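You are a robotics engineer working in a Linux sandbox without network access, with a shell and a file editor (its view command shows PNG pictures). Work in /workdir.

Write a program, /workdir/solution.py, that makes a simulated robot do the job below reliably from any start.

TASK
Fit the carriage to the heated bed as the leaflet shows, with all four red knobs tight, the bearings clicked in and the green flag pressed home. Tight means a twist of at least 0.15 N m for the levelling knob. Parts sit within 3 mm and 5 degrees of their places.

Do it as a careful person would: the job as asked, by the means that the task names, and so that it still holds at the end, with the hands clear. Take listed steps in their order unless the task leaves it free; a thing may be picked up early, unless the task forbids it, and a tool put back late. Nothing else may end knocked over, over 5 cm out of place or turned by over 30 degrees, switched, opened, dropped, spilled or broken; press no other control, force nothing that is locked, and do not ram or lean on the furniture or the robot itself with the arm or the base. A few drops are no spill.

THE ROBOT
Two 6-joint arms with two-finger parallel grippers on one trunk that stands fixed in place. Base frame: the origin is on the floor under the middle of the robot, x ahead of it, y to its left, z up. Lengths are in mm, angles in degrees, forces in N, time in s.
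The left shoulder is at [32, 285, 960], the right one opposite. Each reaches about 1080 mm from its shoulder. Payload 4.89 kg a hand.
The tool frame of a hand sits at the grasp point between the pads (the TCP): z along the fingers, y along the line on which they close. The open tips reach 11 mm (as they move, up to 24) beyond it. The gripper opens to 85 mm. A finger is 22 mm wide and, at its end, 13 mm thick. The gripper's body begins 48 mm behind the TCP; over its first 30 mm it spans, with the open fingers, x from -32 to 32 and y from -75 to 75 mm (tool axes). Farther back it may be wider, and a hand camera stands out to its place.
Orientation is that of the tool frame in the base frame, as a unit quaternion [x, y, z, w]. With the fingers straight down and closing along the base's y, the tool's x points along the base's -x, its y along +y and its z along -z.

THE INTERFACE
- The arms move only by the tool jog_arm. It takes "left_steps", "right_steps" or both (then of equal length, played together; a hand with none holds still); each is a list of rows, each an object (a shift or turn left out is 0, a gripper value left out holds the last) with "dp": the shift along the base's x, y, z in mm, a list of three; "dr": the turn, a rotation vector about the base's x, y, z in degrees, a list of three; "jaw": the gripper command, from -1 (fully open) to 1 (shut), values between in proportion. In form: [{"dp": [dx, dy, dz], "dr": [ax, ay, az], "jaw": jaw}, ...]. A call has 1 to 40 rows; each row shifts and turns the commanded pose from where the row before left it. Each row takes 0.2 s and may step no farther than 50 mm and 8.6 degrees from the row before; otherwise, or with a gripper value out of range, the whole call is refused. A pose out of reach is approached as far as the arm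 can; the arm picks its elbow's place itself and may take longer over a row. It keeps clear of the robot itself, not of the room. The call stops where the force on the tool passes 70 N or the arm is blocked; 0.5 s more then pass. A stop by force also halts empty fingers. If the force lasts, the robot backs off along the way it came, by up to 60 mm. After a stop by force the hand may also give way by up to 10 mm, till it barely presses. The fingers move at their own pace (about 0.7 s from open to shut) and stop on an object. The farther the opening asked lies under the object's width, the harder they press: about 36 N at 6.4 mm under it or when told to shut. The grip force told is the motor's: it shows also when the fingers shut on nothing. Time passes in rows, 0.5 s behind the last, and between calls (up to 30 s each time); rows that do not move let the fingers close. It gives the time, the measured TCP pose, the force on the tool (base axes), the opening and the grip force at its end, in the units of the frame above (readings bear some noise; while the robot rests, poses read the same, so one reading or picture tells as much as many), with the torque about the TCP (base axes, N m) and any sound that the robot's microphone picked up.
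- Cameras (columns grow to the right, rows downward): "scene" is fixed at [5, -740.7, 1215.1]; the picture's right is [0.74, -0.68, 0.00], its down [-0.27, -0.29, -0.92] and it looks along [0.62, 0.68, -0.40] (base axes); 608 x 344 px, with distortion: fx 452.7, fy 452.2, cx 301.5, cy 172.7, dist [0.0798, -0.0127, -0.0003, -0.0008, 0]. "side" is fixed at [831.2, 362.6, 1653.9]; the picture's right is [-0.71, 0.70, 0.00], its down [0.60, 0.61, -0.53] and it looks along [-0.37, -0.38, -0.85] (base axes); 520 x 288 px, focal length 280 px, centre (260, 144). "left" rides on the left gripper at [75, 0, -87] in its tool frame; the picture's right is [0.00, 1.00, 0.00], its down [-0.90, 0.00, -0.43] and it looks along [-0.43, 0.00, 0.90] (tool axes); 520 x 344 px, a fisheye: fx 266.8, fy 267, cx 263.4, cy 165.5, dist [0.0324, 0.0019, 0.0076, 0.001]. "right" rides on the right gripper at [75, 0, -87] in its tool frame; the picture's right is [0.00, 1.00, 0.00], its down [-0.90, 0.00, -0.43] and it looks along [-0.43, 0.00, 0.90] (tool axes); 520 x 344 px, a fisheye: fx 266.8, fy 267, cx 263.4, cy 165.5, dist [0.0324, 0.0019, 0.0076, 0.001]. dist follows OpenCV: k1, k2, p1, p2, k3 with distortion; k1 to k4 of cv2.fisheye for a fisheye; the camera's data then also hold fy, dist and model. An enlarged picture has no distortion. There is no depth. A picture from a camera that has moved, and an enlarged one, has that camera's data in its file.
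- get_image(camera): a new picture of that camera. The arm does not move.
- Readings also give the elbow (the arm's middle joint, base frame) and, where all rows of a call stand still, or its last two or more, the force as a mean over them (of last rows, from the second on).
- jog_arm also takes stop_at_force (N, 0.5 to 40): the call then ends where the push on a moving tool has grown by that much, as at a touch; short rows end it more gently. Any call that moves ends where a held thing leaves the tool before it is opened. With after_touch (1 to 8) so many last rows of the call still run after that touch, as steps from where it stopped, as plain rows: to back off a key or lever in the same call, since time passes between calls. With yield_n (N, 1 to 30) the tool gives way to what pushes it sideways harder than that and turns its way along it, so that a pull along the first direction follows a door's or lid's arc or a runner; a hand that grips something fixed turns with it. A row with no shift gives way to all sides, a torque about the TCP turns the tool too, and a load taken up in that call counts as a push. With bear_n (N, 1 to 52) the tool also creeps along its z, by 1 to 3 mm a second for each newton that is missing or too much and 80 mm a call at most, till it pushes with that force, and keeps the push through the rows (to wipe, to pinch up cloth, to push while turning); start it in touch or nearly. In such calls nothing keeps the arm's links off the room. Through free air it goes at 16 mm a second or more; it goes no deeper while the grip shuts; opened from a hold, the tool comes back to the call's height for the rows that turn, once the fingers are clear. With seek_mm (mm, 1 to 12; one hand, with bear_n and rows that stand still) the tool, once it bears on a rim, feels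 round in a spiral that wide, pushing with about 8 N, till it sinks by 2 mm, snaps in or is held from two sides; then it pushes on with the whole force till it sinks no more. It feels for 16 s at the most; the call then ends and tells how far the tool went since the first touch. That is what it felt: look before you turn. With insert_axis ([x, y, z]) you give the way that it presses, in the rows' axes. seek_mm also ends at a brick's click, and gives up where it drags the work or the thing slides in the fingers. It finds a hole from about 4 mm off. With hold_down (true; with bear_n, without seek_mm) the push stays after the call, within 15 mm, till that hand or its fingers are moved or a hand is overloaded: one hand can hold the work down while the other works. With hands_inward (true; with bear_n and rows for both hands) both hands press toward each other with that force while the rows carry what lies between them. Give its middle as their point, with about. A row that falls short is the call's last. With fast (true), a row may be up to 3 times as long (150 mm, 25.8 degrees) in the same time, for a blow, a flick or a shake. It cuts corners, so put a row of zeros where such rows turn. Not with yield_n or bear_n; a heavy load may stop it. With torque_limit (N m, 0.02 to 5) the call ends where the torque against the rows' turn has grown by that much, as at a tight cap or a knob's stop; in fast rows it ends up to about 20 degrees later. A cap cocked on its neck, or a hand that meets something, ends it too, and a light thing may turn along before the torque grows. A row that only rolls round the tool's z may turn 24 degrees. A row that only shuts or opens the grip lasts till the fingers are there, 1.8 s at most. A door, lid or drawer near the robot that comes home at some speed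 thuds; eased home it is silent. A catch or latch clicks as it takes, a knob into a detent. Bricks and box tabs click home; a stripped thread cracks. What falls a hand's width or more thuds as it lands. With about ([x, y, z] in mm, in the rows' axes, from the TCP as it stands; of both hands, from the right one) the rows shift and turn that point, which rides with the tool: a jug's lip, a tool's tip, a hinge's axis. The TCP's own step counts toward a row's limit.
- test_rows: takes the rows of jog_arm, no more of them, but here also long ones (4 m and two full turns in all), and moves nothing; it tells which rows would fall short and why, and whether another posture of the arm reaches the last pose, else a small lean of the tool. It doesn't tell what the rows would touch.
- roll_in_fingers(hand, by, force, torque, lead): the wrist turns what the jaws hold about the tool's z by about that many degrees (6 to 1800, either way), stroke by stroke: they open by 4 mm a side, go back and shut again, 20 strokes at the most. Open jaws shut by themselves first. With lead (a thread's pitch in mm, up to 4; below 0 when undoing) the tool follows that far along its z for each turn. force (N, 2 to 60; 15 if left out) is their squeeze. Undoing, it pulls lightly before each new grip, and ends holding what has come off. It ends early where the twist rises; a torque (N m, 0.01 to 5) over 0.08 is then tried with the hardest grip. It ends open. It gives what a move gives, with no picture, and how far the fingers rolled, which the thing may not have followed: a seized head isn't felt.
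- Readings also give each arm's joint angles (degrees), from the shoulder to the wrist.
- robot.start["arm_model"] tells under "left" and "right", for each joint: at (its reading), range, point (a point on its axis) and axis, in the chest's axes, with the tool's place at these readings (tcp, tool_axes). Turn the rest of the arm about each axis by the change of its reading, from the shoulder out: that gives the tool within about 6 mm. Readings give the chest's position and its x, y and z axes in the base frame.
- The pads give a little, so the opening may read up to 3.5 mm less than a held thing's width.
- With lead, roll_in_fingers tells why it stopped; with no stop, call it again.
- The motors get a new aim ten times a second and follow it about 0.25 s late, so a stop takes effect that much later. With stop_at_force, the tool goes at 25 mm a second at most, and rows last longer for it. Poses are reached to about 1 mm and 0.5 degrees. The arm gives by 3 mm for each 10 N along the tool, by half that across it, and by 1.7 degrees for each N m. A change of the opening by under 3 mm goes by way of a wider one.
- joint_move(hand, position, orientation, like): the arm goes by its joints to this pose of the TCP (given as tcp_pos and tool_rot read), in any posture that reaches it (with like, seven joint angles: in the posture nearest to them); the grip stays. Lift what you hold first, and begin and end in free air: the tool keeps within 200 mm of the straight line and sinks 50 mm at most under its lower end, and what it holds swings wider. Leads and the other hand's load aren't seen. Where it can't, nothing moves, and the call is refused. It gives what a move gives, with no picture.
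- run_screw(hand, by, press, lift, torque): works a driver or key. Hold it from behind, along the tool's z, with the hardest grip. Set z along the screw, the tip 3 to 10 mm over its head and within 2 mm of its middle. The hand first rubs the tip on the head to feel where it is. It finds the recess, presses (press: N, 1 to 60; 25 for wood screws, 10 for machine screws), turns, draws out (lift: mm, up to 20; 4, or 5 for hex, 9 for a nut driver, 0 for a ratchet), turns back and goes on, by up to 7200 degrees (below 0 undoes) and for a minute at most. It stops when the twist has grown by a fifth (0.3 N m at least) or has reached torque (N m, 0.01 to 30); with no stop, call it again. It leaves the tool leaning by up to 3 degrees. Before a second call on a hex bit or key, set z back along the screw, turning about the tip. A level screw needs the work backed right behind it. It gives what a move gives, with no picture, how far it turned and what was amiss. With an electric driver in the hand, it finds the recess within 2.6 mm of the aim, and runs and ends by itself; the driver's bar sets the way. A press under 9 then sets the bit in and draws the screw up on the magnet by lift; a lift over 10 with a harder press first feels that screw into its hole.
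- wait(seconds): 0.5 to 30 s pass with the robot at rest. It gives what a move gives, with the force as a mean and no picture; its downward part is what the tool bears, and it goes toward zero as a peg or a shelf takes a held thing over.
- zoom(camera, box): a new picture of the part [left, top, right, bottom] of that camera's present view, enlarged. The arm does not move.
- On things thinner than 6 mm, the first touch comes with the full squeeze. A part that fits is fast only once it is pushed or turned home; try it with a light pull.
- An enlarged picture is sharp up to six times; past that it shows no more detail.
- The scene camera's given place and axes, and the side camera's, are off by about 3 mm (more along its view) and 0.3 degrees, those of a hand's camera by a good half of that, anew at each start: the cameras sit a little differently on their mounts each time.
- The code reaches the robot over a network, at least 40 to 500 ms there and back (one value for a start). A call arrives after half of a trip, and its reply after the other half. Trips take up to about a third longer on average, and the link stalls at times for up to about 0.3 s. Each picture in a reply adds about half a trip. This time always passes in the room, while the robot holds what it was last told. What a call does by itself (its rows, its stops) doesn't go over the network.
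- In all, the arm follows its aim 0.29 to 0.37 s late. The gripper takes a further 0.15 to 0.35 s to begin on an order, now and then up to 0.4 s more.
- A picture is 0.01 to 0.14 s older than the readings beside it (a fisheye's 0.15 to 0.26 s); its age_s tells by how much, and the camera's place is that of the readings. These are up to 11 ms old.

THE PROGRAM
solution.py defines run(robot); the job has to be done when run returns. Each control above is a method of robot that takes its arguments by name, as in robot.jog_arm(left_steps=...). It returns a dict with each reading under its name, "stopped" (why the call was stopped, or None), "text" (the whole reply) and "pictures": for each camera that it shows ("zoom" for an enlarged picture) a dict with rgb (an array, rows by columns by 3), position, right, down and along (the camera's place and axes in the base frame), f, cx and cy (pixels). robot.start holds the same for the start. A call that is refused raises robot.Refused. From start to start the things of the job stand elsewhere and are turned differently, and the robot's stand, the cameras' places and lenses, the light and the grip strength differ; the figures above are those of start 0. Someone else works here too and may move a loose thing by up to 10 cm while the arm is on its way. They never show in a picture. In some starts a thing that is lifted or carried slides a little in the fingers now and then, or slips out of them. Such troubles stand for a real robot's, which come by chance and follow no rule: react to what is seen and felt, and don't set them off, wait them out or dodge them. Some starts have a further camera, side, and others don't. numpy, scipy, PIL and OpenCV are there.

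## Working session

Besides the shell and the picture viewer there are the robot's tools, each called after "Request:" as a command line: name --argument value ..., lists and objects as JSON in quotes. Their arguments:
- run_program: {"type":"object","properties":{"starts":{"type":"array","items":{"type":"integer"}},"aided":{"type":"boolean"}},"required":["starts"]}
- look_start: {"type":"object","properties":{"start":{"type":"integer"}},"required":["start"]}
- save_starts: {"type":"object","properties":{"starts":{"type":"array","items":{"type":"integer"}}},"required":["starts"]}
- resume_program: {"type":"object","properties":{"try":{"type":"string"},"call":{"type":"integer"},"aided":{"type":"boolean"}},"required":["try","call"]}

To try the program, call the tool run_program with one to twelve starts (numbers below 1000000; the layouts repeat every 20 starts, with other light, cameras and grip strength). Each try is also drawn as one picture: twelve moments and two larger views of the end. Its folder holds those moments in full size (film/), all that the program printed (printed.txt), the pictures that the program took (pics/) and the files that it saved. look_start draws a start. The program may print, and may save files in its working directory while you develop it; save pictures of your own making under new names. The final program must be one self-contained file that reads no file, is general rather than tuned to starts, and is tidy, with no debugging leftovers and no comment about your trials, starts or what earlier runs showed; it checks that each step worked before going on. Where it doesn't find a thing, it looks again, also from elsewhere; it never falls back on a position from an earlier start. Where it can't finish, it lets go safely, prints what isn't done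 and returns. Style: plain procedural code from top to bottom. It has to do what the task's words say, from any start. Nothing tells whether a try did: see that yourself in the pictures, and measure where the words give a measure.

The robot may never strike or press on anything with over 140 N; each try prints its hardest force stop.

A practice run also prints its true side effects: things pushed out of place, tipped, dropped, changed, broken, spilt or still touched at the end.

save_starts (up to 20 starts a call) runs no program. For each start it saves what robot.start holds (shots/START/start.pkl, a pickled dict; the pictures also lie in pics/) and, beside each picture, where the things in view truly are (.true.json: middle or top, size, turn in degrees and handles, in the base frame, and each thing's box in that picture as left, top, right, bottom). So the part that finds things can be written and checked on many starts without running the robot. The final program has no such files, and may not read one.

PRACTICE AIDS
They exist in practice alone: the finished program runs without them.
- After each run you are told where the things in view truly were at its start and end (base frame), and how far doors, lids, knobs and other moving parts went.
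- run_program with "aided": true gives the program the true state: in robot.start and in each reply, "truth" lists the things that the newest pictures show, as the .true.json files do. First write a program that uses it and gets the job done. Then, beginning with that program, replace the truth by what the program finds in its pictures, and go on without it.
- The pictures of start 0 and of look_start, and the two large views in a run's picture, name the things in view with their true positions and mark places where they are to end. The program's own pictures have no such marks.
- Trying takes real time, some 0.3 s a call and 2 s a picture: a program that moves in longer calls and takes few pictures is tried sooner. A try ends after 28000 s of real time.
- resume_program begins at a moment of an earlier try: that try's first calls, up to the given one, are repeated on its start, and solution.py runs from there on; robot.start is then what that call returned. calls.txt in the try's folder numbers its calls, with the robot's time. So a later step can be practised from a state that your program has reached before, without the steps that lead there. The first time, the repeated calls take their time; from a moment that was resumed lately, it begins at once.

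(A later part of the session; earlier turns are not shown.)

```bash
cd /workdir && sed -n 1330,1683p solution.py
```

```text
    move(robot, hand, shifted(aim[hand], (0, 0, 20)), pace=5)
    move(robot, hand, shifted(aim[hand], (0, 0, 30)), pace=15)


def bench_seats(part):
    """For each way that the part may rest, beginning with the one in which it is fitted, its seats on a free spot."""
    kind, spot = part["kind"], free_spot(part)
    return [np.vstack([like_seats(kind, at_rest(kind, way, spot, yaw)) for yaw in range(0, int(max(30, period)), 30)])
            for way, period in LOOKS[kind][3]]


def plan_move(part):
    """A grasp with which the part can be set down on a free spot; None if there is none."""
    return next(filter(None, (plan_grasp(part, seats) for seats in bench_seats(part))), None)


def set_down(robot, part, load):
    """Set the load down on a free spot near by, or else where it was taken."""
    kind, hand, goal = load["kind"], load["hand"], load["home"]
    part["pose"] = tool(hand) @ load["held"]
    for lift, seats in itertools.product((0, 7), bench_seats(part)):
        seat = plan_release(hand, kind, load["held"], load["width"], shifted(seats, (0, 0, lift)), obstacles())[1]
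        if seat is not None:
            goal = shifted(seat, (0, 0, -lift)) @ inv(unspun(kind, load["held"]))
            break
    if not travel(robot, hand, shifted(goal, (0, 0, 20)), load):
        push_down(robot, hand, goal, 4)
    part["pose"] = tool(hand) @ load["held"]
    let_go(robot, load)


# ---------------------------------------------------------------- fitting the parts

# the part, what it is fitted to, and its seat there
STEPS = [
    ("strain relief", "bed", upright(-69, 79, 6)),
    ("short spacer", "bed", upright(*STUDS[0], 17)),
    *[("long spacer", "bed", upright(*stud, 15)) for stud in STUDS[1:]],
    ("carriage", "bed", upright(0, 0, 24)),
    *[("knob", "bed", upright(*STUDS[k], 33.5)) for k in (0, 2, 1, 3)],
    *[("bearing", "carriage", upright(*at, 13.2) @ LYING) for at in CRADLES],
    ("flag", "carriage", upright(*SOCKET, 4.6)),
]

# how high over its seat a part first meets what it goes onto, how high it stays when it is pushed on,
# how much higher than that it may seem to stay, and the push
FITS = {
    "strain relief": (36, 0, 4, 8),
    "short spacer": (32, 0, 4, 8),
    "long spacer": (36, 0, 4, 8),
    "carriage": (18, 0, 4, 10),
    "knob": (14, 4.7, 6.3, 8),
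    "bearing": (5.5, 0, 1.5, 5),
    "flag": (8.4, 0, 6.3, 17),
}

# the parts that hold fast to their seats, and up to what height over them: there they must never be pulled at
CATCHES = {"knob": 8, "bearing": 1.5, "flag": 6}

# the twist (N m) that a knob has to take; well over the 0.15 asked, as the reading is noisy
TIGHT = 0.28


def fitted_shapes(but=None):
    return shapes_of((thing for thing in things if thing["kind"] in COUNTS), but)


def measure_base(robot, hand, base, point, carried):
    """The bed can shift a little in its blocks, and the carriage with it: measure it anew from where the hand is."""
    picture = take_picture(robot, hand, point, 115 if base["kind"] == "bed" else 50)
    shape, others = SHAPES[base["kind"]], [carried, *fitted_shapes(base)]
    pose = best_pose(shape, [base["pose"]], picture, (2, 2, 0), 0.5, others=others)
    pose, share = fit(shape, pose, [picture], (0.5, 0.5, 0.01, 0.005, 0.005, 0.1), others=others)
    if share > 0.5:
        base["pose"] = pose


def line_up(robot, load, base, seat, rise):
    """Bring the load over its seat and measure it there. Returns the tool's goal; None if the load is lost or awry."""
    kind, hand = load["kind"], load["hand"]
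    for _ in range(4):
        seats = like_seats(kind, base["pose"] @ seat)
        chosen = plan_release(hand, kind, load["held"], load["width"], seats, obstacles())[1]
        if chosen is None:
            return None
        over, chosen = shifted(chosen @ inv(unspun(kind, load["held"])), (0, 0, rise + 10)), inv(base["pose"]) @ chosen
        if travel(robot, hand, over, load):
            jog(robot, hand, [{}] * 4)
        held = between_fingers(picture_of(robot, hand, kind, tool(hand) @ load["held"]), load) if holds(load) else None
        if held is None:
            return None
        load["held"] = held
        if tuple(seat[:2, 3]) not in STUDS:
            measure_base(robot, hand, base, place(base["pose"], seat[:3, 3]), (SHAPES[kind], tool(hand) @ held))
        goal = base["pose"] @ chosen @ inv(unspun(kind, held))
        if norm(goal[:2, 3] - tool(hand)[:2, 3]) < 4.5 and norm(turn_between(goal, tool(hand))) < 5:
            return goal
    return None


def clicks():
    """How many parts are clicked in: each snaps as its catch takes it, and pops as it comes out of it."""
    return sum(sound.count("snap") - sound.count("pop") for sound in sounds)


def insert(robot, load, base, seat):
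    """Push the load onto its seat, feeling round for the way in if it stays on top. False if it won't go on or is lost.

    A bearing that stays on an end wall of its cradle is tried a little farther along.
    """
    kind, hand = load["kind"], load["hand"]
    meets, stays, slack, force = FITS[kind]
    for along in (0, 1.3, -1.3, 2.6, -2.6) if kind == "bearing" else (0, 0, 0):
        goal = line_up(robot, load, base, shifted(seat, (along, 0, stays)), meets - stays)
        if goal is None:
            return False
        over = shifted(goal, (0, 0, meets - stays + 2.5))
        settle(robot, hand, over, 0.25)
        before = clicks()
        gap = push_down(robot, hand, goal, force)
        if gap > slack and holds(load) and clicks() <= before:
            spiral = 3 if kind == "bearing" else 4
            jog(robot, hand, [{}] * 3, bear_n=min(10, force + 3), seek_mm=spiral, insert_axis=[0, 0, -1])
            aim[hand] = tool(hand)
            gap = push_down(robot, hand, goal, max(3, force - now[hand + "_contact_force"][2]))
        if gap < slack or clicks() > before or not holds(load):
            return holds(load)
        move(robot, hand, shifted(aim[hand], (0, 0, over[2, 3] + 4 - aim[hand][2, 3])), pace=3)
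    return False


def roll(robot, hand, step, count, sink=0.0, **options):
    """Turn the hand about the vertical in count steps. Returns why it was stopped, if it was."""
    aim[hand] = nudged(aim[hand], np.array([0, 0, -sink, 0, 0, step]) * count, np.eye(3))
    return jog(robot, hand, [{"dp": [0, 0, -sink], "dr": [0, 0, step]}] * count + [{}, {}], **options)


def handiest(robot, poses):
    """The hand that gets to one of the poses best, and that pose. The other hand makes way."""
    options = [(reach_cost(hand, pose) + norm(tool(hand)[:3, 3] - pose[:3, 3]) / 200, hand, pose)
               for hand in HANDS for pose in poses]
    _, hand, pose = min(options, key=first)
    use(robot, hand)
    return hand, pose


def tighten(robot, seat):
    """Screw down the knob that sits over this seat, stroke by stroke. True once it takes the twist."""
    middle = seat[:3, 3] + (0, 0, tip_length(40) - 2.5)
    hand = handiest(robot, [pointing(middle, yaw) for yaw in (0, 120, 240)])[0]
    start = pointing(middle, 150 - wrist_turn(hand, pointing(middle, 0)))
    set_opening(robot, hand, 49)
    travel(robot, hand, pointing(middle + (0, 0, 20), tool_yaw(aim[hand])))
    tight, gripped = False, True
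    for _ in range(14):
        back = wrist_turn(hand, start) - wrist_turn(hand, aim[hand])
        count = math.ceil(abs(back) / 23.9 + 0.01)
        roll(robot, hand, back / count, count)
        move(robot, hand, start, pace=5, stop_at_force=8)
        settle(robot, hand, start, 0.5)
        set_opening(robot, hand, 0)
        gripped = abs(opening(hand) - 39.3) < 2.6
        if gripped and roll(robot, hand, -16, 18, 0.06, torque_limit=0.15):
            for _ in range(8):
                tight = abs(now[hand + "_moment"][2]) >= TIGHT
                if tight or wrist_turn(hand, aim[hand]) < -160:
                    break
                roll(robot, hand, -3, 1)
        set_opening(robot, hand, 49)
        aim[hand] = tool(hand)
        move(robot, hand, pointing(middle + (0, 0, 20), tool_yaw(aim[hand])), pace=15)
        if tight or not gripped:
            break
    return tight


def press_home(robot, kind, seat):
    """Press on the part with the shut fingertips. True if they find its top as high as it is when it is home."""
    top = np.r_[seat[:2, 3], top_of(kind, seat) + tip_length(0)]
    lengthwise = heading(seat[:3, 2 if kind == "bearing" else 1])
    hand, goal = handiest(robot, [pointing(top, lengthwise + turn) for turn in (90, -90)])
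    set_opening(robot, hand, 0)
    if travel(robot, hand, shifted(goal, (0, 0, 14))):
        return False
    gap = push_down(robot, hand, goal, max(12, FITS[kind][3] + 4))
    move(robot, hand, shifted(aim[hand], (0, 0, 30)), pace=10)
    return -2.5 < gap < 1.5


def click_in(robot, kind, seat):
    """Press the part home. True if it and the bearings before it are then clicked in.

    A part that has come out of its catch still lies on its seat: only the sounds tell, and a new press mends it.
    """
    if not press_home(robot, kind, seat):
        return False
    fitted = [{"kind": kind, "pose": seat}] + known("bearing")
    for thing in 2 * fitted:
        if clicks() < len(fitted):
            press_home(robot, thing["kind"], thing["pose"])
    return clicks() >= len(fitted)


def seen_on_seat(robot, hand, kind, seat):
    """Where a picture shows the part on its seat; None if it isn't home."""
    shape, others, size = SHAPES[kind], [(SHAPES["bed"], known("bed")[0]["pose"]), *fitted_shapes()], radius_of(kind)
    for yaws in (None, bed_yaws(), bed_yaws()[1:]):
        pictures = (look_down(robot, [hand], middle_of(kind, seat), 160 + 1.2 * size, size + 10, yaws, [30]) if yaws
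                    else [picture_of(robot, hand, kind, seat)])
        for picture in pictures:
            pose = best_pose(shape, [seat], picture, (2.5, 2.5, 0), 0.5, others=others)
            pose, share = fit(shape, pose, [picture], (0.5, 0.5, 0.01, 0.005, 0.005, 1), others=others)
            if share * max(0.75, colour_share(picture, kind, pose)) > 0.48:
                return pose
    return None


def make_fast(robot, part, seat):
    """Tighten or press home a part that sits on its seat. Returns its pose if it then holds."""
    kind = part["kind"]
    seat = shifted(seat, (part["pose"][:3, 3] - seat[:3, 3]) * (1, 1, 0))
    return seat if (tighten(robot, seat) if kind == "knob" else click_in(robot, kind, seat)) else None


def look_closely(robot, part):
    """Measure the part from near by. A round part that lies is seen best along its axis."""
    point, size, yaws = middle_of(part["kind"], part["pose"]), radius_of(part["kind"]), bed_yaws()
    if part["kind"] in ROUND and abs(part["pose"][2, 2]) < 0.7:
        along = heading(part["pose"][:3, 2])
        yaws = sorted([along, along + 180], key=lambda yaw: abs(wrap(yaw - yaws[0]))) + [along + 90, along - 90]
    for height in (160, 230, 300):
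        pictures = look_down(robot, hands_for(point), point, height + 1.2 * size, 1.1 * size + 28, yaws, (0, 30))
        if pictures:
            measure_rest(pictures, point)
            return locate(part, pictures[::-1])
    return False


def make_room(robot, part):
    """Move a small part that stands close to this one to a free spot. True if one was moved."""
    own = edge_points(part["kind"], part["pose"])
    gaps = [(norm(edge_points(kind, other["pose"])[:, None] - own, axis=2).min(), other)
            for kind in COUNTS if kind != "carriage" for other in likely(kind) if other is not part]
    for other in (other for gap, other in sorted(gaps, key=first) if gap < 30):
        load = look_closely(robot, other) and plan_move(other)
        if load and pick_up(robot, other, load):
            set_down(robot, other, load)
            parts.append(other)
            return True
        doubt(other)
    return False


def try_part(robot, part, base, seat):
    """Measure the part, take it and fit it. Returns its pose if that worked; if not, the part tells where it was left.

    A part that can't be taken in a way that suits its seat is moved to a free spot, and turned over if need be.
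    """
    kind, direct, load = part["kind"], None, None
    if look_closely(robot, part):
        off = inv(base["pose"] @ seat) @ part["pose"]
        shift = (part["pose"] - base["pose"] @ seat)[:3, 3]
        aligned = (abs(off[2, 2]) if kind == "bearing" else off[2, 2]) > 0.97
        if aligned and norm(shift[:2]) < 4 and shift[2] < CATCHES.get(kind, -math.inf):
            return make_fast(robot, part, base["pose"] @ seat)
        direct = plan_grasp(part, like_seats(kind, base["pose"] @ shifted(seat, (0, 0, FITS[kind][1]))))
        load = direct or plan_move(part)
        if not load and make_room(robot, part):
            return None
    if not load:
        print(f"The {kind} is not where it was seen, or can't be taken there.")
        doubt(part)
        return None
    hand = load["hand"]
    if not pick_up(robot, part, load):
        fumbles.append(load["pose"])
        return None
    inserted = direct and insert(robot, load, base, seat)
    part["pose"] = tool(hand) @ load["held"]
    if inserted:
        let_go(robot, load)
        if kind in CATCHES:
            return make_fast(robot, part, base["pose"] @ seat)
        return seen_on_seat(robot, hand, kind, base["pose"] @ seat)
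    if opening(hand) > 3:
        set_down(robot, part, load)
    else:
        print(f"The {kind} slipped out of the fingers.")
    return None


def fit_part(robot, kind, base, seat):
    """Fetch a part of this kind and fit it; after a mishap, find it again and start over."""
    near = base["pose"][:3, 3]
    for _ in range(24):
        look_for(robot, kind, near)
        if not likely(kind):
            break
        part = max(likely(kind), key=lambda part: min(part["score"], 0.3) - norm(part["pose"][:3, 3] - near) / 5000)
        pose = try_part(robot, part, base, seat)
        forget(part)
        if pose is not None:
            things.append({"kind": kind, "pose": pose})
            return True
        print(f"The {kind} is not fitted yet: looking for it again.")
        near = np.r_[part["pose"][:2, 3], known("bench")[0]["pose"][2, 3]]
        look_at(robot, near)
    return False


def prepare(robot):
    """Find the bed, tune both arms to it and look over what lies round it. False if the bed isn't found."""
    for x, y in ((500, 50), (500, -150), (550, 300), (350, 0), (700, 0)):
        if find_bed(robot, np.array([x, y, BENCH_GUESS])) and tune_arms(robot):
            find_fixtures(robot, ["leaflet", "rest"])
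            for point in bench_points():
                look_at(robot, point)
            return True
    return False


def let_go_safely(robot):
    """Lower what a hand still holds till it touches, open the fingers and lift the hands clear."""
    for hand in HANDS:
        aim[hand] = tool(hand)
        if now[hand + "_finger_force"] > 5 and opening(hand) > 3:
            move(robot, hand, shifted(aim[hand], (0, 0, BENCH_GUESS - aim[hand][2, 3])), pace=1.5, stop_at_force=4)
            set_opening(robot, hand, opening(hand) + 6)
        move(robot, hand, shifted(aim[hand], (0, 0, 50)), pace=10)


def run(robot):
    note(robot.start)
    for hand in HANDS:
        offset[hand], mount[hand], bias[hand] = np.eye(4), np.eye(4), np.zeros(6)
        aim[hand], lens[hand], arm[hand] = tool(hand), robot.start["pictures"][hand], robot.start["arm_model"][hand]
    todo = list(STEPS)
    try:
        amiss = None if prepare(robot) else "the heated bed was not found"
        while todo and not amiss:
            kind, base, seat = todo[0]
            if fit_part(robot, kind, known(base)[0], seat):
                todo.pop(0)
            else:
                amiss = f"the {kind} could not be fitted"
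    except robot.Refused as refusal:
        amiss = f"the robot refused a call ({refusal})"
        let_go_safely(robot)
    for hand in HANDS:
        travel(robot, hand, rest_pose(hand))
    if amiss:
        print(f"Not done: {amiss}. Still to be fitted: {', '.join(step[0] for step in todo)}.")
    else:
        print("All parts are fitted.")
```

```bash
cd /workdir && cmp solution.py runs/036_start203/solution.py && cmp solution.py runs/035_start193/solution.py && echo same; head -110 runs/036_start203/calls.txt | cut -c1-220
```

```text
same
1 3.1 s jog_arm
2 6.1 s jog_arm
3 6.3 s zoom
4 9.4 s jog_arm
5 9.6 s zoom
6 15.6 s jog_arm
7 20.6 s jog_arm
8 20.8 s zoom
9 25.1 s jog_arm
10 25.3 s zoom
11 28.2 s jog_arm
12 28.4 s zoom
13 34.9 s jog_arm
14 35.1 s zoom
15 39.4 s jog_arm
16 39.6 s zoom
17 42.5 s jog_arm
18 42.7 s zoom
19 48.8 s jog_arm
20 54.0 s jog_arm
21 54.2 s zoom
22 58.5 s jog_arm
23 58.7 s zoom
24 61.6 s jog_arm
25 61.8 s zoom
26 68.3 s jog_arm
27 68.5 s zoom
28 72.8 s jog_arm
29 73.0 s zoom
30 75.9 s jog_arm
31 76.1 s zoom
32 81.0 s jog_arm
33 81.2 s zoom
34 85.8 s jog_arm
35 86.0 s zoom
36 92.1 s jog_arm
37 92.3 s zoom
38 97.7 s jog_arm
39 97.9 s zoom
40 103.9 s jog_arm
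41 104.1 s zoom
42 112.2 s jog_arm
43 115.8 s jog_arm
44 116.0 s zoom
45 121.2 s jog_arm
46 121.4 s zoom
47 127.6 s jog_arm
48 127.8 s zoom
49 130.5 s jog_arm
50 130.7 s zoom
51 133.7 s jog_arm
52 138.1 s jog_arm
53 138.3 s zoom
54 141.8 s jog_arm
55 142.0 s zoom
56 144.5 s jog_arm
57 146.2 s jog_arm
58 148.2 s jog_arm
59 150.0 s jog_arm
60 153.0 s jog_arm
61 159.4 s jog_arm
62 160.5 s jog_arm
63 162.3 s jog_arm
64 164.3 s jog_arm
65 165.8 s jog_arm
66 169.1 s jog_arm
67 171.2 s jog_arm
68 171.4 s zoom
69 176.2 s jog_arm
70 176.4 s zoom
71 178.9 s jog_arm
72 179.1 s zoom
73 182.4 s jog_arm
74 185.1 s jog_arm
75 185.3 s zoom
76 188.9 s jog_arm
77 189.1 s zoom
78 191.6 s jog_arm
79 193.3 s jog_arm
80 195.3 s jog_arm
81 197.1 s jog_arm
82 199.3 s jog_arm
83 205.4 s jog_arm
84 206.6 s jog_arm
85 208.3 s jog_arm
86 210.3 s jog_arm
87 211.9 s jog_arm
88 215.1 s jog_arm
89 217.3 s jog_arm
90 217.4 s zoom
91 222.6 s jog_arm
92 222.7 s zoom
93 225.2 s jog_arm
94 225.4 s zoom
95 228.9 s jog_arm
96 231.7 s jog_arm
97 231.9 s zoom
98 235.4 s jog_arm
99 235.6 s zoom
100 238.1 s jog_arm
101 239.8 s jog_arm
102 241.8 s jog_arm
103 243.6 s jog_arm
104 247.3 s jog_arm
105 247.5 s zoom
106 247.8 s zoom
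107 249.5 s jog_arm
108 250.9 s jog_arm
109 252.3 s jog_arm
110 253.6 s jog_arm
```

```bash
cd /workdir && python3 - <<'E'
from PIL import Image, ImageDraw
import glob,os
names=['053','056','060','063','065','068','072','074','090','092','095','098','101','116','119','121','124','127','133','134']
W=330
im=Image.new('RGB',(W*5,W*4),'white')
for k,n in enumerate(names):
    p=Image.open(f'runs/036_start203/pics/{n}_zoom.png').convert('RGB'); p.thumbnail((W,W))
    im.paste(p,((k%5)*W,(k//5)*W)); ImageDraw.Draw(im).text(((k%5)*W+4,(k//5)*W+4),n,fill=(255,0,255))
im.save('/tmp/m203.png')
E
```

```text
(no output)
```

View /tmp/m203.png

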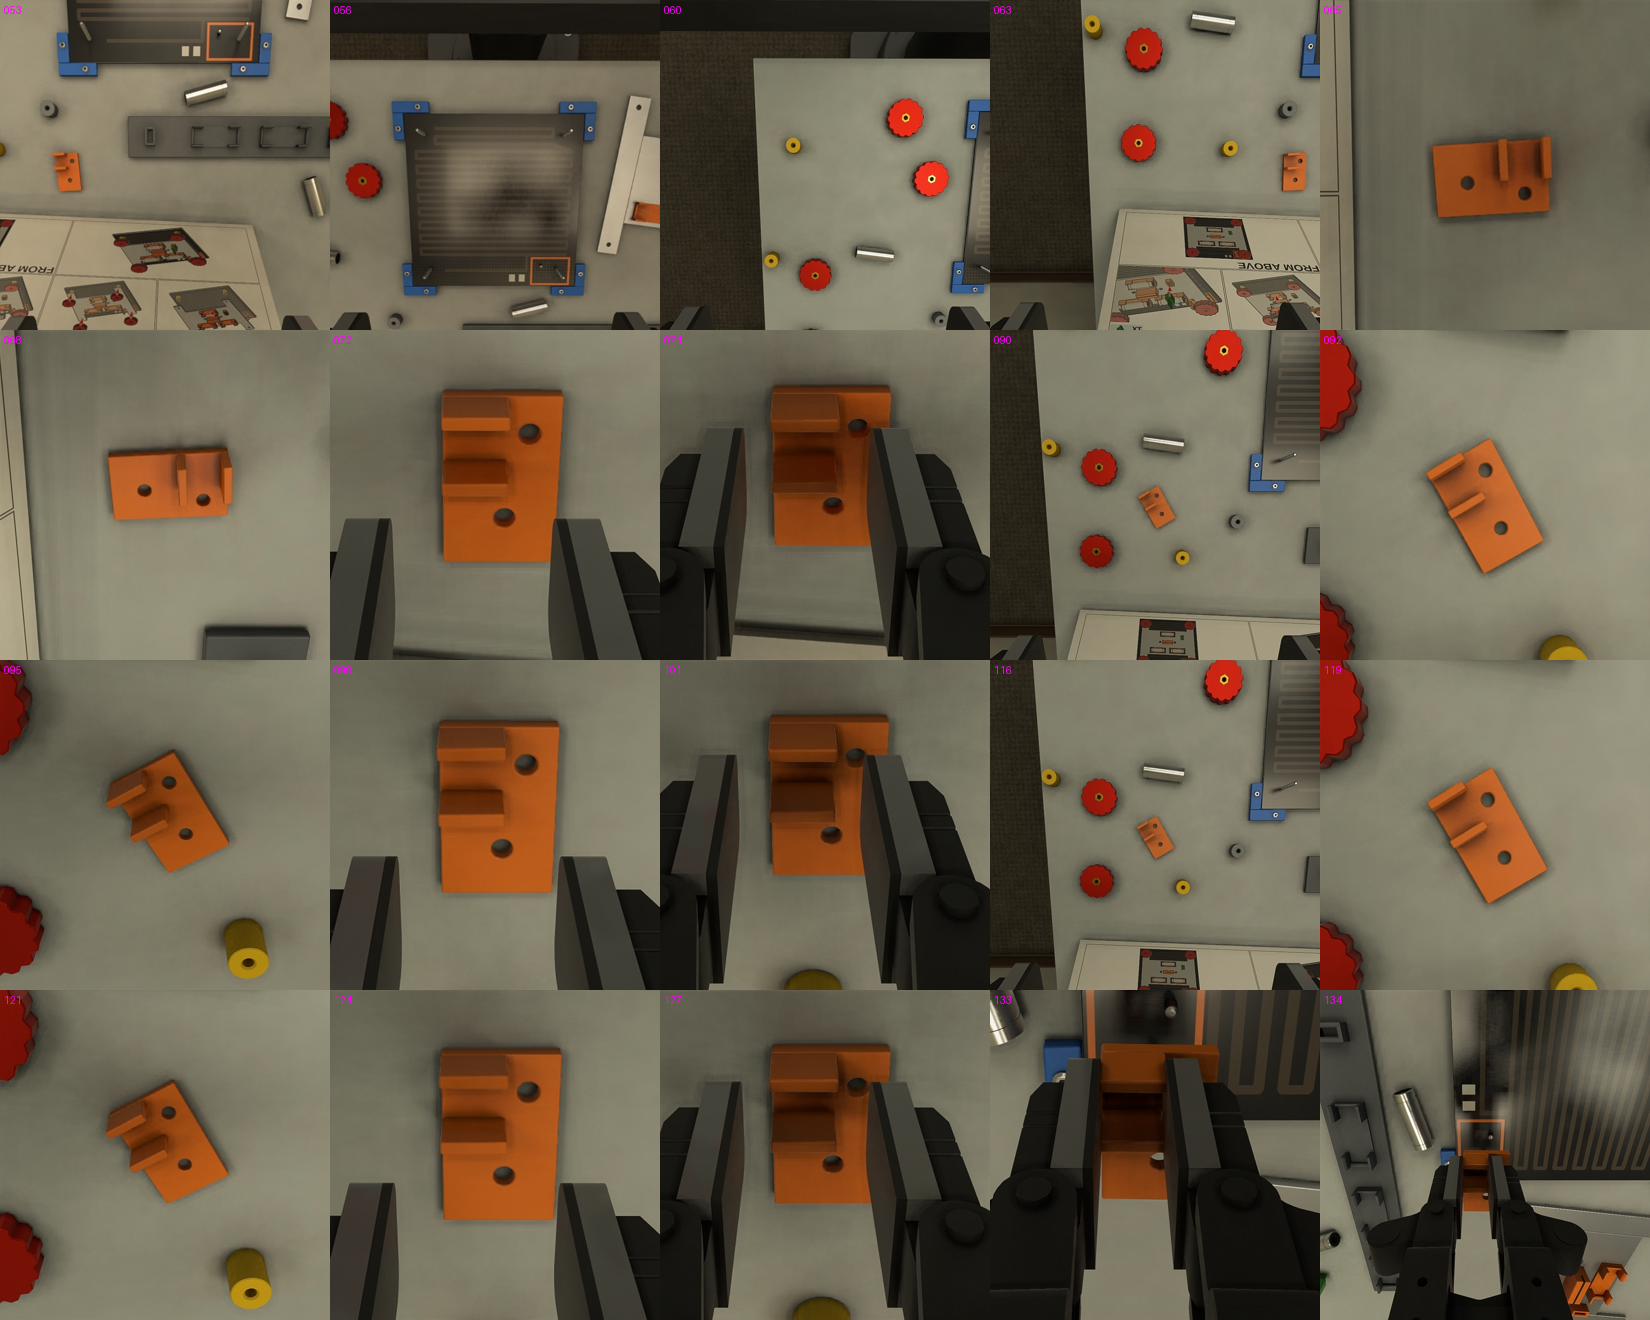

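```bash
cd /workdir && ls -lt dev | head -50; cat dev/mk.sh; ls runs | grep -E "start(3|23|43|63|83|103|143|163|183|203)$"; for d in $(ls runs | grep -E "start(3|23|43|63|83|103|143|163|183|203)$"); do echo "== $d"; grep -n -i "strain" runs/$d/printed.txt | head -8 | cut -c1-200; done
```

```text
total 48676
-rw-r--r-- 1 agent agent    14749 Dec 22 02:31 p7_fit.py
-rw-r--r-- 1 agent agent    11153 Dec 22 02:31 p6_grasp.py
-rw-r--r-- 1 agent agent    10695 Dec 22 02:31 p3_robot.py
-rw-r--r-- 1 agent agent     8812 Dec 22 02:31 p2_fit.py
-rw-r--r-- 1 agent agent    16648 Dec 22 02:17 p5_move.py
-rw-r--r-- 1 agent agent     4401 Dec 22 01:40 stress.py
-rw-r--r-- 1 agent agent     2227 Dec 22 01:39 synth.py
-rw-r--r-- 1 agent agent     8146 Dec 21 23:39 p1_geom.py
-rw-r--r-- 1 agent agent    10916 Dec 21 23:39 p4_find.py
-rw-r--r-- 1 agent agent     1115 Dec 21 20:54 x7.py
-rw-r--r-- 1 agent agent     1166 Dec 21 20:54 sum.py
-rw-r--r-- 1 agent agent     4354 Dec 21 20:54 tail.py
-rw-r--r-- 1 agent agent     3291 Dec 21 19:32 x6.py
-rw-r--r-- 1 agent agent     1785 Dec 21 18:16 dbg.py
-rw-r--r-- 1 agent agent     1762 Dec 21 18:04 x5.py
-rw-r--r-- 1 agent agent     1611 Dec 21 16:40 x4.py
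drwxr-xr-x 2 agent agent     4096 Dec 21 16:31 __pycache__
-rw-r--r-- 1 agent agent     1685 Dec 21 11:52 m_reach.py
-rw-r--r-- 1 agent agent     1226 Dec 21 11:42 m_locate.py
-rw-r--r-- 1 agent agent     1266 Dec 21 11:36 show.py
-rw-r--r-- 1 agent agent      168 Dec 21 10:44 mk.sh
-rw-r--r-- 1 agent agent      674 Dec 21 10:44 ed.py
-rw-r--r-- 1 agent agent     1832 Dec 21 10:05 m_survey.py
-rw-r--r-- 1 agent agent     3015 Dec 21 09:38 x3.py
-rw-r--r-- 1 agent agent     1317 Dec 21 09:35 lay.py
-rw-r--r-- 1 agent agent     4050 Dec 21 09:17 x1h.py
-rw-r--r-- 1 agent agent     1731 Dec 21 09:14 x2.py
-rw-r--r-- 1 agent agent     1276 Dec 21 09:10 st1.pkl
-rw-r--r-- 1 agent agent     5765 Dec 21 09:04 x1.py
-rw-r--r-- 1 agent agent      176 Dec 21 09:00 c1.npy
-rw-r--r-- 1 agent agent     2579 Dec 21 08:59 mdl.py
-rw-r--r-- 1 agent agent      176 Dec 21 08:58 c0.npy
-rw-r--r-- 1 agent agent     2085 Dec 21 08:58 meas.py
-rw-r--r-- 1 agent agent 29275721 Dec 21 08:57 t2.pkl
-rw-r--r-- 1 agent agent 20332965 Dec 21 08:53 t1.pkl
-rw-r--r-- 1 agent agent     2168 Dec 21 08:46 lib0.py
-rw-r--r-- 1 agent agent      584 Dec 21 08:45 mont.py
cd /workdir; cat dev/p[1-9]_*.py > /tmp/M.py
if [ "$1" = dev ]; then cat /tmp/M.py dev/tail.py > solution.py; fi
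if [ "$1" = final ]; then cp /tmp/M.py solution.py; fi
014_start23
017_start63
020_start83
021_start103
028_start143
031_start163
033_start183
036_start203
== 014_start23
== 017_start63
== 020_start83
== 021_start103
== 028_start143
== 031_start163
== 033_start183
== 036_start203
1:The strain relief is not fitted yet: looking for it again.
2:The strain relief is not fitted yet: looking for it again.
```

```bash
cd /workdir && ls; ls runs/036_start203/pics | grep -v png | head -20; cat runs/036_start203/pics/092_zoom.json; ls shots | head -50
```

```text
dev
dev_bak_ctx5
dev_bak_ctx6
dev_bak_ctx7
dev_bak_ctx8
dev_bak_ctx8b
pics
runs
shots
solution.py
start0
000_left.json
000_right.json
000_scene.json
000_side.json
004_zoom.json
006_zoom.json
010_zoom.json
013_zoom.json
016_zoom.json
019_zoom.json
021_zoom.json
024_zoom.json
029_zoom.json
031_zoom.json
034_zoom.json
037_zoom.json
039_zoom.json
042_zoom.json
044_zoom.json
047_zoom.json
{"position": [474.2, -253.1, 938.1], "right": [-0.0021, 1.0, -0.0023], "down": [0.9717, 0.0026, 0.2365], "along": [0.2365, -0.0018, -0.9717], "f": 803.5, "cx": 232.6, "cy": 470.6, "age_s": 0.243}0
1
10
11
12
13
14
15
16
17
18
19
2
3
4
5
6
7
8
9
```

```bash
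cd /workdir; echo ------; cat dev/stress.py; echo ------; cat dev/tail.py; echo -----; cat dev/sum.py; echo ----; cat dev/dbg.py; ls runs/033_start183 runs/031_start163; head -30 runs/033_start183/printed.txt | cut -c1-250
```

```text
------
import sys,pickle,time,math,itertools; sys.path[:0]=['/tmp','/workdir/dev']
import M,numpy as np
from numpy.linalg import inv,norm
L=pickle.load(open('/tmp/L.pkl','rb'))
def setup(lay):
    s=pickle.load(open(f'/workdir/shots/{lay}/start.pkl','rb')); M.note(s)
    for h in M.HANDS:
        M.offset[h],M.mount[h],M.bias[h]=np.eye(4),np.eye(4),np.zeros(6); M.arm[h]=s['arm_model'][h]; M.aim[h]=M.rest_pose(h)
def gap(kind,pose,okind,opose):
    "least distance of the part's edge points from the other's solids"
    pts=M.place(inv(opose),M.edge_points(kind,pose)); pl=M.SHAPES[okind]['solids']
    return (pl[...,:3]@pts.T-pl[...,3:]).max(1).min()
def flat(kind,p): return M.edge_points(kind,p)[:,2].min()<1.5 and M.top_of(kind,p)<{'bearing':16.5,'flag':37.5}.get(kind,99)
def mins():
    out={}
    for k,l in L.items():
        fx=[('bed',np.eye(4))]+list(l['fx'].items())
        for i,(kind,p) in enumerate(l['parts']):
            if not flat(kind,p): continue
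            for ok,op in fx: out.setdefault((kind,ok),[]).append(gap(kind,p,ok,op))
            out.setdefault((kind,'part'),[]).append(min(gap(kind,p,ok,op) for j,(ok,op) in enumerate(l['parts']) if j!=i))
    for k,v in out.items(): print(k,np.sort(v)[:7].round())
def layout(seed):
    r=np.random.default_rng(seed); ks=list(L); lay=ks[r.integers(20)]; l=L[lay]; bed=l['bed']
    fx={'leaflet':L[ks[r.integers(20)]]['fx']['leaflet'],'rest':L[ks[r.integers(20)]]['fx']['rest']}
    if gap('rest',fx['rest'],'leaflet',fx['leaflet'])<5: fx=l['fx']
    parts=[]
    order=[5]+[i for i in range(14) if i!=5]; out={}
    for i in order:
        for _ in range(2000):
            kind,p=L[ks[r.integers(20)]]['parts'][i]
            if not flat(kind,p): continue
            c=M.middle_of(kind,p); j=20 if kind=='carriage' else 35
            p=M.upright(*(c[:2]+r.uniform(-j,j,2)),0,r.uniform(0,360))@M.shifted(p,(-c[0],-c[1],0))
            w=M.middle_of(kind,bed@p)
            if w[0]<200 or min(norm(w[:2]-(32,s*285)) for s in(1,-1))>800: continue
            if gap(kind,p,'bed',np.eye(4))<5 or gap(kind,p,'rest',fx['rest'])<0 or gap(kind,p,'leaflet',fx['leaflet'])<15: continue
            if all(min(gap(kind,p,ok,op),gap(ok,op,kind,p))>(12 if kind not in('bearing','flag') else 5) for ok,op in out.values()): break
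        out[i]=(kind,p)
    return lay,bed,fx,[out[i] for i in range(14)]
def can_look(part):
    got=[]
    M.look_from=lambda robot,hand,pose,point,half: got.append(pose) or 1
    mr,lo=M.measure_rest,M.locate; M.measure_rest=lambda *a:None; M.locate=lambda *a:True
    r=M.look_closely(None,part); M.measure_rest,M.locate=mr,lo
    return r
def start(seed):
    lay,bed,fx,ps=layout(seed); setup(lay)
    M.things[:]=[{'kind':k,'pose':bed} for k in('bench','next workplace','bed')]+[{'kind':k,'pose':bed@p} for k,p in fx.items()]
    M.parts[:]=[{'kind':k,'pose':bed@p,'score':0.5} for k,p in ps]
    return lay,bed
def play(seed,stop=None):
    lay,bed=start(seed); out=[]
    for n,(kind,base,seat) in enumerate(M.STEPS):
        base=M.known(base)[0]; res=[]
        for part in sorted(M.likely(kind),key=lambda p:norm(p['pose'][:3,3]-bed[:3,3])):
            if stop==n: return part,base,seat
            look=can_look(part)
            load=M.plan_grasp(part,M.like_seats(kind,base['pose']@M.shifted(seat,(0,0,M.FITS[kind][1])))); how='direct'
            if not load:
                how='regrasp'
                for seats in M.bench_seats(part): load=load or M.plan_grasp(part,seats)
            res.append((part,look,load and how,load and round(load['cost'],1)))
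            if look and load: break
        part,look,how,cost=res[-1]
        if not look or how!='direct' or cost>15:
            q=inv(bed)@part['pose']
            near=sorted((round(float(gap(kind,part['pose'],t['kind'],t['pose']))),t['kind']) for t in M.things[2:]+M.parts if t is not part)[:3]
            out.append(f"{seed} lay {lay} step {n} {kind} look {look} {how} {cost} at {M.middle_of(kind,q)[:2].round()} yaw {M.heading(q[:3,2 if kind=='bearing' else 0]):.0f} {near}")
        M.forget(part); M.things.append({'kind':kind,'pose':base['pose']@seat})
    return out
if __name__=='__main__':
    if len(sys.argv)==1: mins()
    else:
        from multiprocessing import Pool
        with Pool(2) as P:
            for o in P.imap(play,range(int(sys.argv[1]),int(sys.argv[2]))):
                for l in o: print(l,flush=True)
------


# ---- development log
import pickle, time, traceback
_LOGF=open('log.txt','w'); _REC=[]; _N=[0]
def _ps(T): return str(np.round(T[:3,3],1).tolist()).replace(' ','')+str(np.round(turn_between(np.eye(4),T),1).tolist()).replace(' ','')
def _r(v,n=1): return str(np.round(v,n).tolist()).replace(' ','')
def _log(*a): print(f"{now.get('t',0):.0f}",*a,file=_LOGF,flush=True)
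def _wrap(name,after):
    f=globals()[name]
    def g(*a,**k):
        before=(a[2]['pose'].copy() if name=='measure_base' else None); t=time.process_time()
        r=f(*a,**k); after(r,a,k,before,time.process_time()-t); return r
    globals()[name]=g
_LAST={}
def _pic(r,a,k,b,t):
    r['n']=_N[0]; _N[0]+=1; _REC.append({'n':r['n'],'pose':r['pose'],'f':r['f'],'centre':r['centre'],'tool':r['hand'][1],'open':opening(a[1]),'fits':[],'t':now['t']})
_wrap('take_picture',_pic)
def _fit(r,a,k,b,t):
    kind=[n for n,s in SHAPES.items() if s is a[0]][0]; _LAST['share']=r[1]; _LAST['pose']=r[0]; _LAST['n']=a[2][-1]['n']
    for p in a[2]: _REC[p['n']]['fits']=_REC[p['n']]['fits'][-7:]+[(kind,r[0],r[1])]
    caller=traceback.extract_stack(limit=3)[0].name
    if caller in('pick_up','seen_on_seat'): _log('   ',caller,f"#{_LAST['n']} share {r[1]:.2f} col {colour_share(a[2][0],kind,r[0]):.2f}")
    if caller=='between_fingers' and a[3][0]==2: _LAST['steady']=r
_wrap('fit',_fit)
def _jog(r,a,k,b,t):
    h=a[1]; heard=[l for l in now['text'].splitlines() if l.startswith('heard') or 'first touch' in l]
    if r and k.get('stop_at_force')==5 and any(f.name=='pick_up' for f in traceback.extract_stack(limit=5)): _log('    BLOCKED',_r(tool(h)[:3,3]),now[h+'_contact_force'])
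    if heard or (r and not any(w in str(r) for w in('as much as was asked','torque grew'))): _log('    JOG',h,str(r)[30:150] if 'as much as was asked' not in str(r) else 'touch',heard,_r(tool(h)[:3,3]),'open',opening(h),'F',now[h+'_contact_force'])
_wrap('jog',_jog)
_wrap('locate',lambda r,a,k,b,t:_log('  locate',a[0]['kind'],f"#{a[1][0]['n']} sc {a[0]['score']:.2f}",r,_ps(a[0]['pose']),f"top {top_of(a[0]['kind'],a[0]['pose']):.1f} cpu {t:.0f}"))
_wrap('plan_grasp',lambda r,a,k,b,t:_log('  plan',r and f"{r['hand']} cost {r['cost']:.1f} w {r['width']} open {r['open']} lean {norm(lean_of(r['pose'])):.0f} at {_r(r['pose'][:3,3])}",f'cpu {t:.0f}'))
_wrap('pick_up',lambda r,a,k,b,t:_log('  pick',r,'open',opening(a[2]['hand'])))
def _bf(r,a,k,b,t):
    _log('  inhand',f"#{a[0]['n']} steady {_LAST['steady'][1]:.2f}",('SLID lost' if r is None else '' if np.allclose(a[0]['hand'][1]@r,_LAST['steady'][0]) else 'SLID to '+_r(r[:3,3]-a[1]['held'][:3,3])+_r(turn_between(a[1]['held'],r)))+' d '+_r((h:=inv(a[0]['hand'][1])@_LAST['steady'][0])[:3,3]-a[1]['held'][:3,3])+_r(turn_between(a[1]['held'],h)))
    if r is not None: _REC[a[0]['n']]['fits'].append((a[1]['kind'],a[0]['hand'][1]@r,1))
_wrap('between_fingers',_bf)
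_wrap('measure_base',lambda r,a,k,b,t:_log('  base',f"#{_LAST['n']} {_LAST['share']:.2f}",_ps(inv(b)@a[2]['pose'])))
_wrap('push_down',lambda r,a,k,b,t:_log('  push gap',round(r,1),'xy',_r(tool(a[1])[:2,3]-a[2][:2,3]),'F',now.get(a[1]+'_mean force'),'clicks',clicks()))
_wrap('click_in',lambda r,a,k,b,t:_log('  click_in',r,clicks()))
_wrap('tighten',lambda r,a,k,b,t:_log('  tighten',r))
_wrap('press_home',lambda r,a,k,b,t:_log('  press_home',r))
_wrap('roll',lambda r,a,k,b,t:(a[2]==-16 or a[2]==-3) and _log('    roll',a[2],bool(r),'M',now[a[1]+'_moment'][2],'F',now.get(a[1]+'_mean force'),'open',opening(a[1])))
_wrap('seen_on_seat',lambda r,a,k,b,t:_log('  seated',a[2],None if r is None else _r(r[:3,3]-a[3][:3,3])))
_wrap('set_down',lambda r,a,k,b,t:_log('  SET DOWN'))
_wrap('take_stock',lambda r,a,k,b,t:_log('  stock',f"#{a[0]['n']} cpu {t:.0f}",[(p['kind'][:2],round(float(p['score']),2)) for kk in COUNTS for p in likely(kk)] if now['t']>125 else ''))
_wrap('try_part',lambda r,a,k,b,t:_log('TRY',a[1]['kind'],'FAILED' if r is None else 'ok'))
_wrap('calibrate',lambda r,a,k,b,t:_log('calibrate',a[1],r is not None and _ps(r),_ps(mount[a[1]]),_r(bias[a[1]],2)))
_try=try_part
def try_part(robot,*a):
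    if now['t']>3200: raise RuntimeError('time cap')
    return _try(robot,*a)
_run=run
def run(robot):
    try: _run(robot)
    finally:
        _log('END cpu',round(time.process_time()),'clicks',clicks()); pickle.dump({'rec':_REC,'things':things},open('rec.pkl','wb'))
-----
import sys,glob,re
"condensed logs: only what is unusual"
for d in sorted(glob.glob(f'/workdir/runs/{sys.argv[1]}_start*')):
    if len(sys.argv)>2 and d.split('start')[-1] not in sys.argv[2:]: continue
    L=open(d+'/log.txt').read().splitlines(); print('=====',d.split('/')[-1],[l for l in L if 'END cpu' in l][-1],open(d+'/printed.txt').read().strip()[:100].splitlines()[0])
    block=[]
    for l in L:
        block.append(l)
        if ' TRY ' in l:
            txt='\n'.join(block); gaps=re.findall(r'push gap (\S+)',txt)
            flags=[w for w in('SLID','SET DOWN','left the tool','pop','crack','thud','BLOCKED') if w in txt]
            M=re.findall(r'roll -\d+ \w+ M (\S+)',txt); n=len(re.findall('roll -16',txt))
            extra=f' strokes {n} M {M[n-1:]}' if n else ''
            pl=re.findall(r'plan (\w+) cost (\S+).* lean (\d+)',txt)
            stops=[x[:70] for x in re.findall(r'JOG \w+ stopped in row \d+ \(\w+ hand\): (.*)',txt) if not any(w in x for w in('it sank','as much as was','left the tool'))]
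            print(l,pl[-1] if pl else '','gaps',' '.join(gaps),'snap' if 'snap' in txt else '',*flags,extra,*stops)
            block=[]
----
import cv2, numpy as np, pickle
def overlay(M,pic,items,name=None,size=None):
    im=np.ascontiguousarray(pic['rgb'][...,::-1]).astype(np.uint8)
    for it in items:
        shape,pose=it[:2]; col=it[2] if len(it)>2 else (255,255,0)
        if isinstance(shape,str): shape=M.SHAPES[shape]
        e=M.seen_edges(shape,pose,pic)
        if len(e):
            for u in M.project(pic,M.place(pose,e[:,:3])): cv2.circle(im,(int(round(u[0])),int(round(u[1]))),1,col,-1)
    if size: im=cv2.resize(im,(size,size),interpolation=cv2.INTER_AREA)
    if name: cv2.imwrite(name,im)
    return im
def ps(T):
    from scipy.spatial.transform import Rotation
    return str(np.round(T[:3,3],2).tolist())+' '+str(np.round(Rotation.from_matrix(T[:3,:3]).as_euler('xyz',degrees=True),2).tolist())
def slim(pic): return {**{k:v for k,v in pic.items() if k not in('tone','maps','rgb')},'rgb':pic['rgb'].astype(np.uint8)}
def full(pic):
    rgb=pic['rgb'].astype(np.float32)
    return {**pic,'rgb':rgb,'tone':np.log(cv2.GaussianBlur(rgb,(0,0),1.0)+25),'maps':{}}
_full=full
def full(pic):
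    p=_full(pic); sh,T=p['hand']
    if isinstance(sh['solids'],list): p['hand']=({**sh,'solids':np.vstack([np.resize(x,(1,14,4)) for x in sh['solids']]).astype(float)},T)
    return p
import json,glob
def load(M,f,width=85):
    from scipy.spatial.transform import Rotation
    z=json.load(open(f.replace('.png','.json'))); rgb=cv2.imread(f)[...,::-1].astype(np.float32)
    pose=M.frame(z['position']); pose[:3,:3]=Rotation.from_matrix(np.c_[z['right'],z['down'],z['along']]).as_matrix()
    T=pose@np.linalg.inv(M.CAMERA)
    return {'rgb':rgb,'tone':np.log(cv2.GaussianBlur(rgb,(0,0),1.0)+25),'maps':{},'pose':pose,'f':z['f'],'centre':np.array([z['cx'],z['cy']]),'hand':(M.fingers(width),M.frame((0,0,5000)))}
runs/031_start163:
calls.txt
film
film.png
log.txt
pics
printed.txt
rec.pkl
solution.py

runs/033_start183:
calls.txt
film
film.png
log.txt
pics
printed.txt
rec.pkl
solution.py
All parts are fitted.
```

```bash
cd /workdir && for d in 033_start183 031_start163 028_start143; do echo == $d; grep -n -m14 -E "calibrate|locate strain|plan|TRY strain|SET DOWN" runs/$d/log.txt | cut -c1-200 | head -8; done; ls -la /tmp/L.pkl /tmp/M.py; cmp /tmp/M.py solution.py && echo same; nproc
```

```text
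== 033_start183
1:42 calibrate right [344.8,-29.7,740.2][0.1,0.0,-90.1] [-0.3,1.0,-0.9][0.0,0.1,-0.0] [0.58,-0.16,-0.12,-0.04,0.05,0.11]
2:76 calibrate left [344.9,-29.9,740.4][0.1,-0.0,-89.9] [-1.2,-1.8,1.2][0.0,0.0,0.1] [0.44,-0.89,0.28,-0.0,0.02,0.11]
9:140   locate strain relief #22 sc 0.59 True [558.2,-139.6,740.2][-0.0,0.0,-176.8] top 756.2 cpu 1
10:140   plan right cost 2.0 w 14 open 25 lean 0 at [546.6,-146.2,773.0] cpu 0
19:189 TRY strain relief ok
21:199   plan right cost 4.2 w 16 open 27 lean 0 at [491.6,-155.2,766.7] cpu 1
33:264   plan right cost 1.9 w 16 open 27 lean 0 at [533.0,-218.3,767.2] cpu 0
45:320   plan right cost 6.5 w 16 open 27 lean 20 at [289.2,-335.7,769.5] cpu 1
== 031_start163
1:40 calibrate right [344.9,-29.7,740.4][0.0,0.0,-90.1] [0.4,-0.2,-0.2][-0.1,-0.1,-0.1] [0.45,0.24,-0.23,-0.02,0.03,-0.08]
2:72 calibrate left [344.6,-29.9,740.8][-0.1,0.1,-90.0] [-0.6,2.3,-2.9][-0.2,0.1,0.1] [1.53,-0.23,0.16,0.03,0.0,-0.33]
9:128   locate strain relief #22 sc 0.70 True [558.5,-139.6,740.4][0.0,-0.0,-176.8] top 756.4 cpu 1
10:128   plan right cost 2.0 w 14 open 25 lean 0 at [546.8,-146.2,773.2] cpu 0
19:175 TRY strain relief ok
21:185   plan right cost 3.2 w 16 open 27 lean 0 at [491.6,-155.1,766.9] cpu 0
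31:237   plan right cost 1.6 w 16 open 27 lean 0 at [533.4,-218.2,767.4] cpu 0
41:289   plan right cost 6.6 w 16 open 27 lean 20 at [289.3,-336.5,769.7] cpu 1
== 028_start143
1:42 calibrate right [345.2,-30.1,740.0][-0.0,0.0,-89.8] [-0.7,-1.4,-0.6][-0.0,0.1,-0.0] [0.37,-0.66,0.42,-0.01,-0.01,-0.13]
2:74 calibrate left [345.1,-30.0,740.3][0.0,0.0,-89.9] [-1.0,-1.2,-1.2][-0.1,0.1,0.0] [-0.53,-1.63,0.41,-0.0,-0.02,-0.1]
9:130   locate strain relief #22 sc 0.68 True [558.4,-139.6,740.0][-0.0,-0.0,-176.4] top 756.0 cpu 1
10:130   plan right cost 2.0 w 14 open 25 lean 0 cpu 0
19:176 TRY strain relief ok
21:186   plan right cost 3.9 w 16 open 27 lean 0 cpu 0
31:237   plan right cost 1.7 w 16 open 27 lean 0 cpu 0
41:293   plan right cost 6.6 w 16 open 27 lean 20 cpu 1
-rw-r--r-- 1 agent agent 60735 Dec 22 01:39 /tmp/L.pkl
-rw-r--r-- 1 agent agent 81119 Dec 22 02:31 /tmp/M.py
same
2
```

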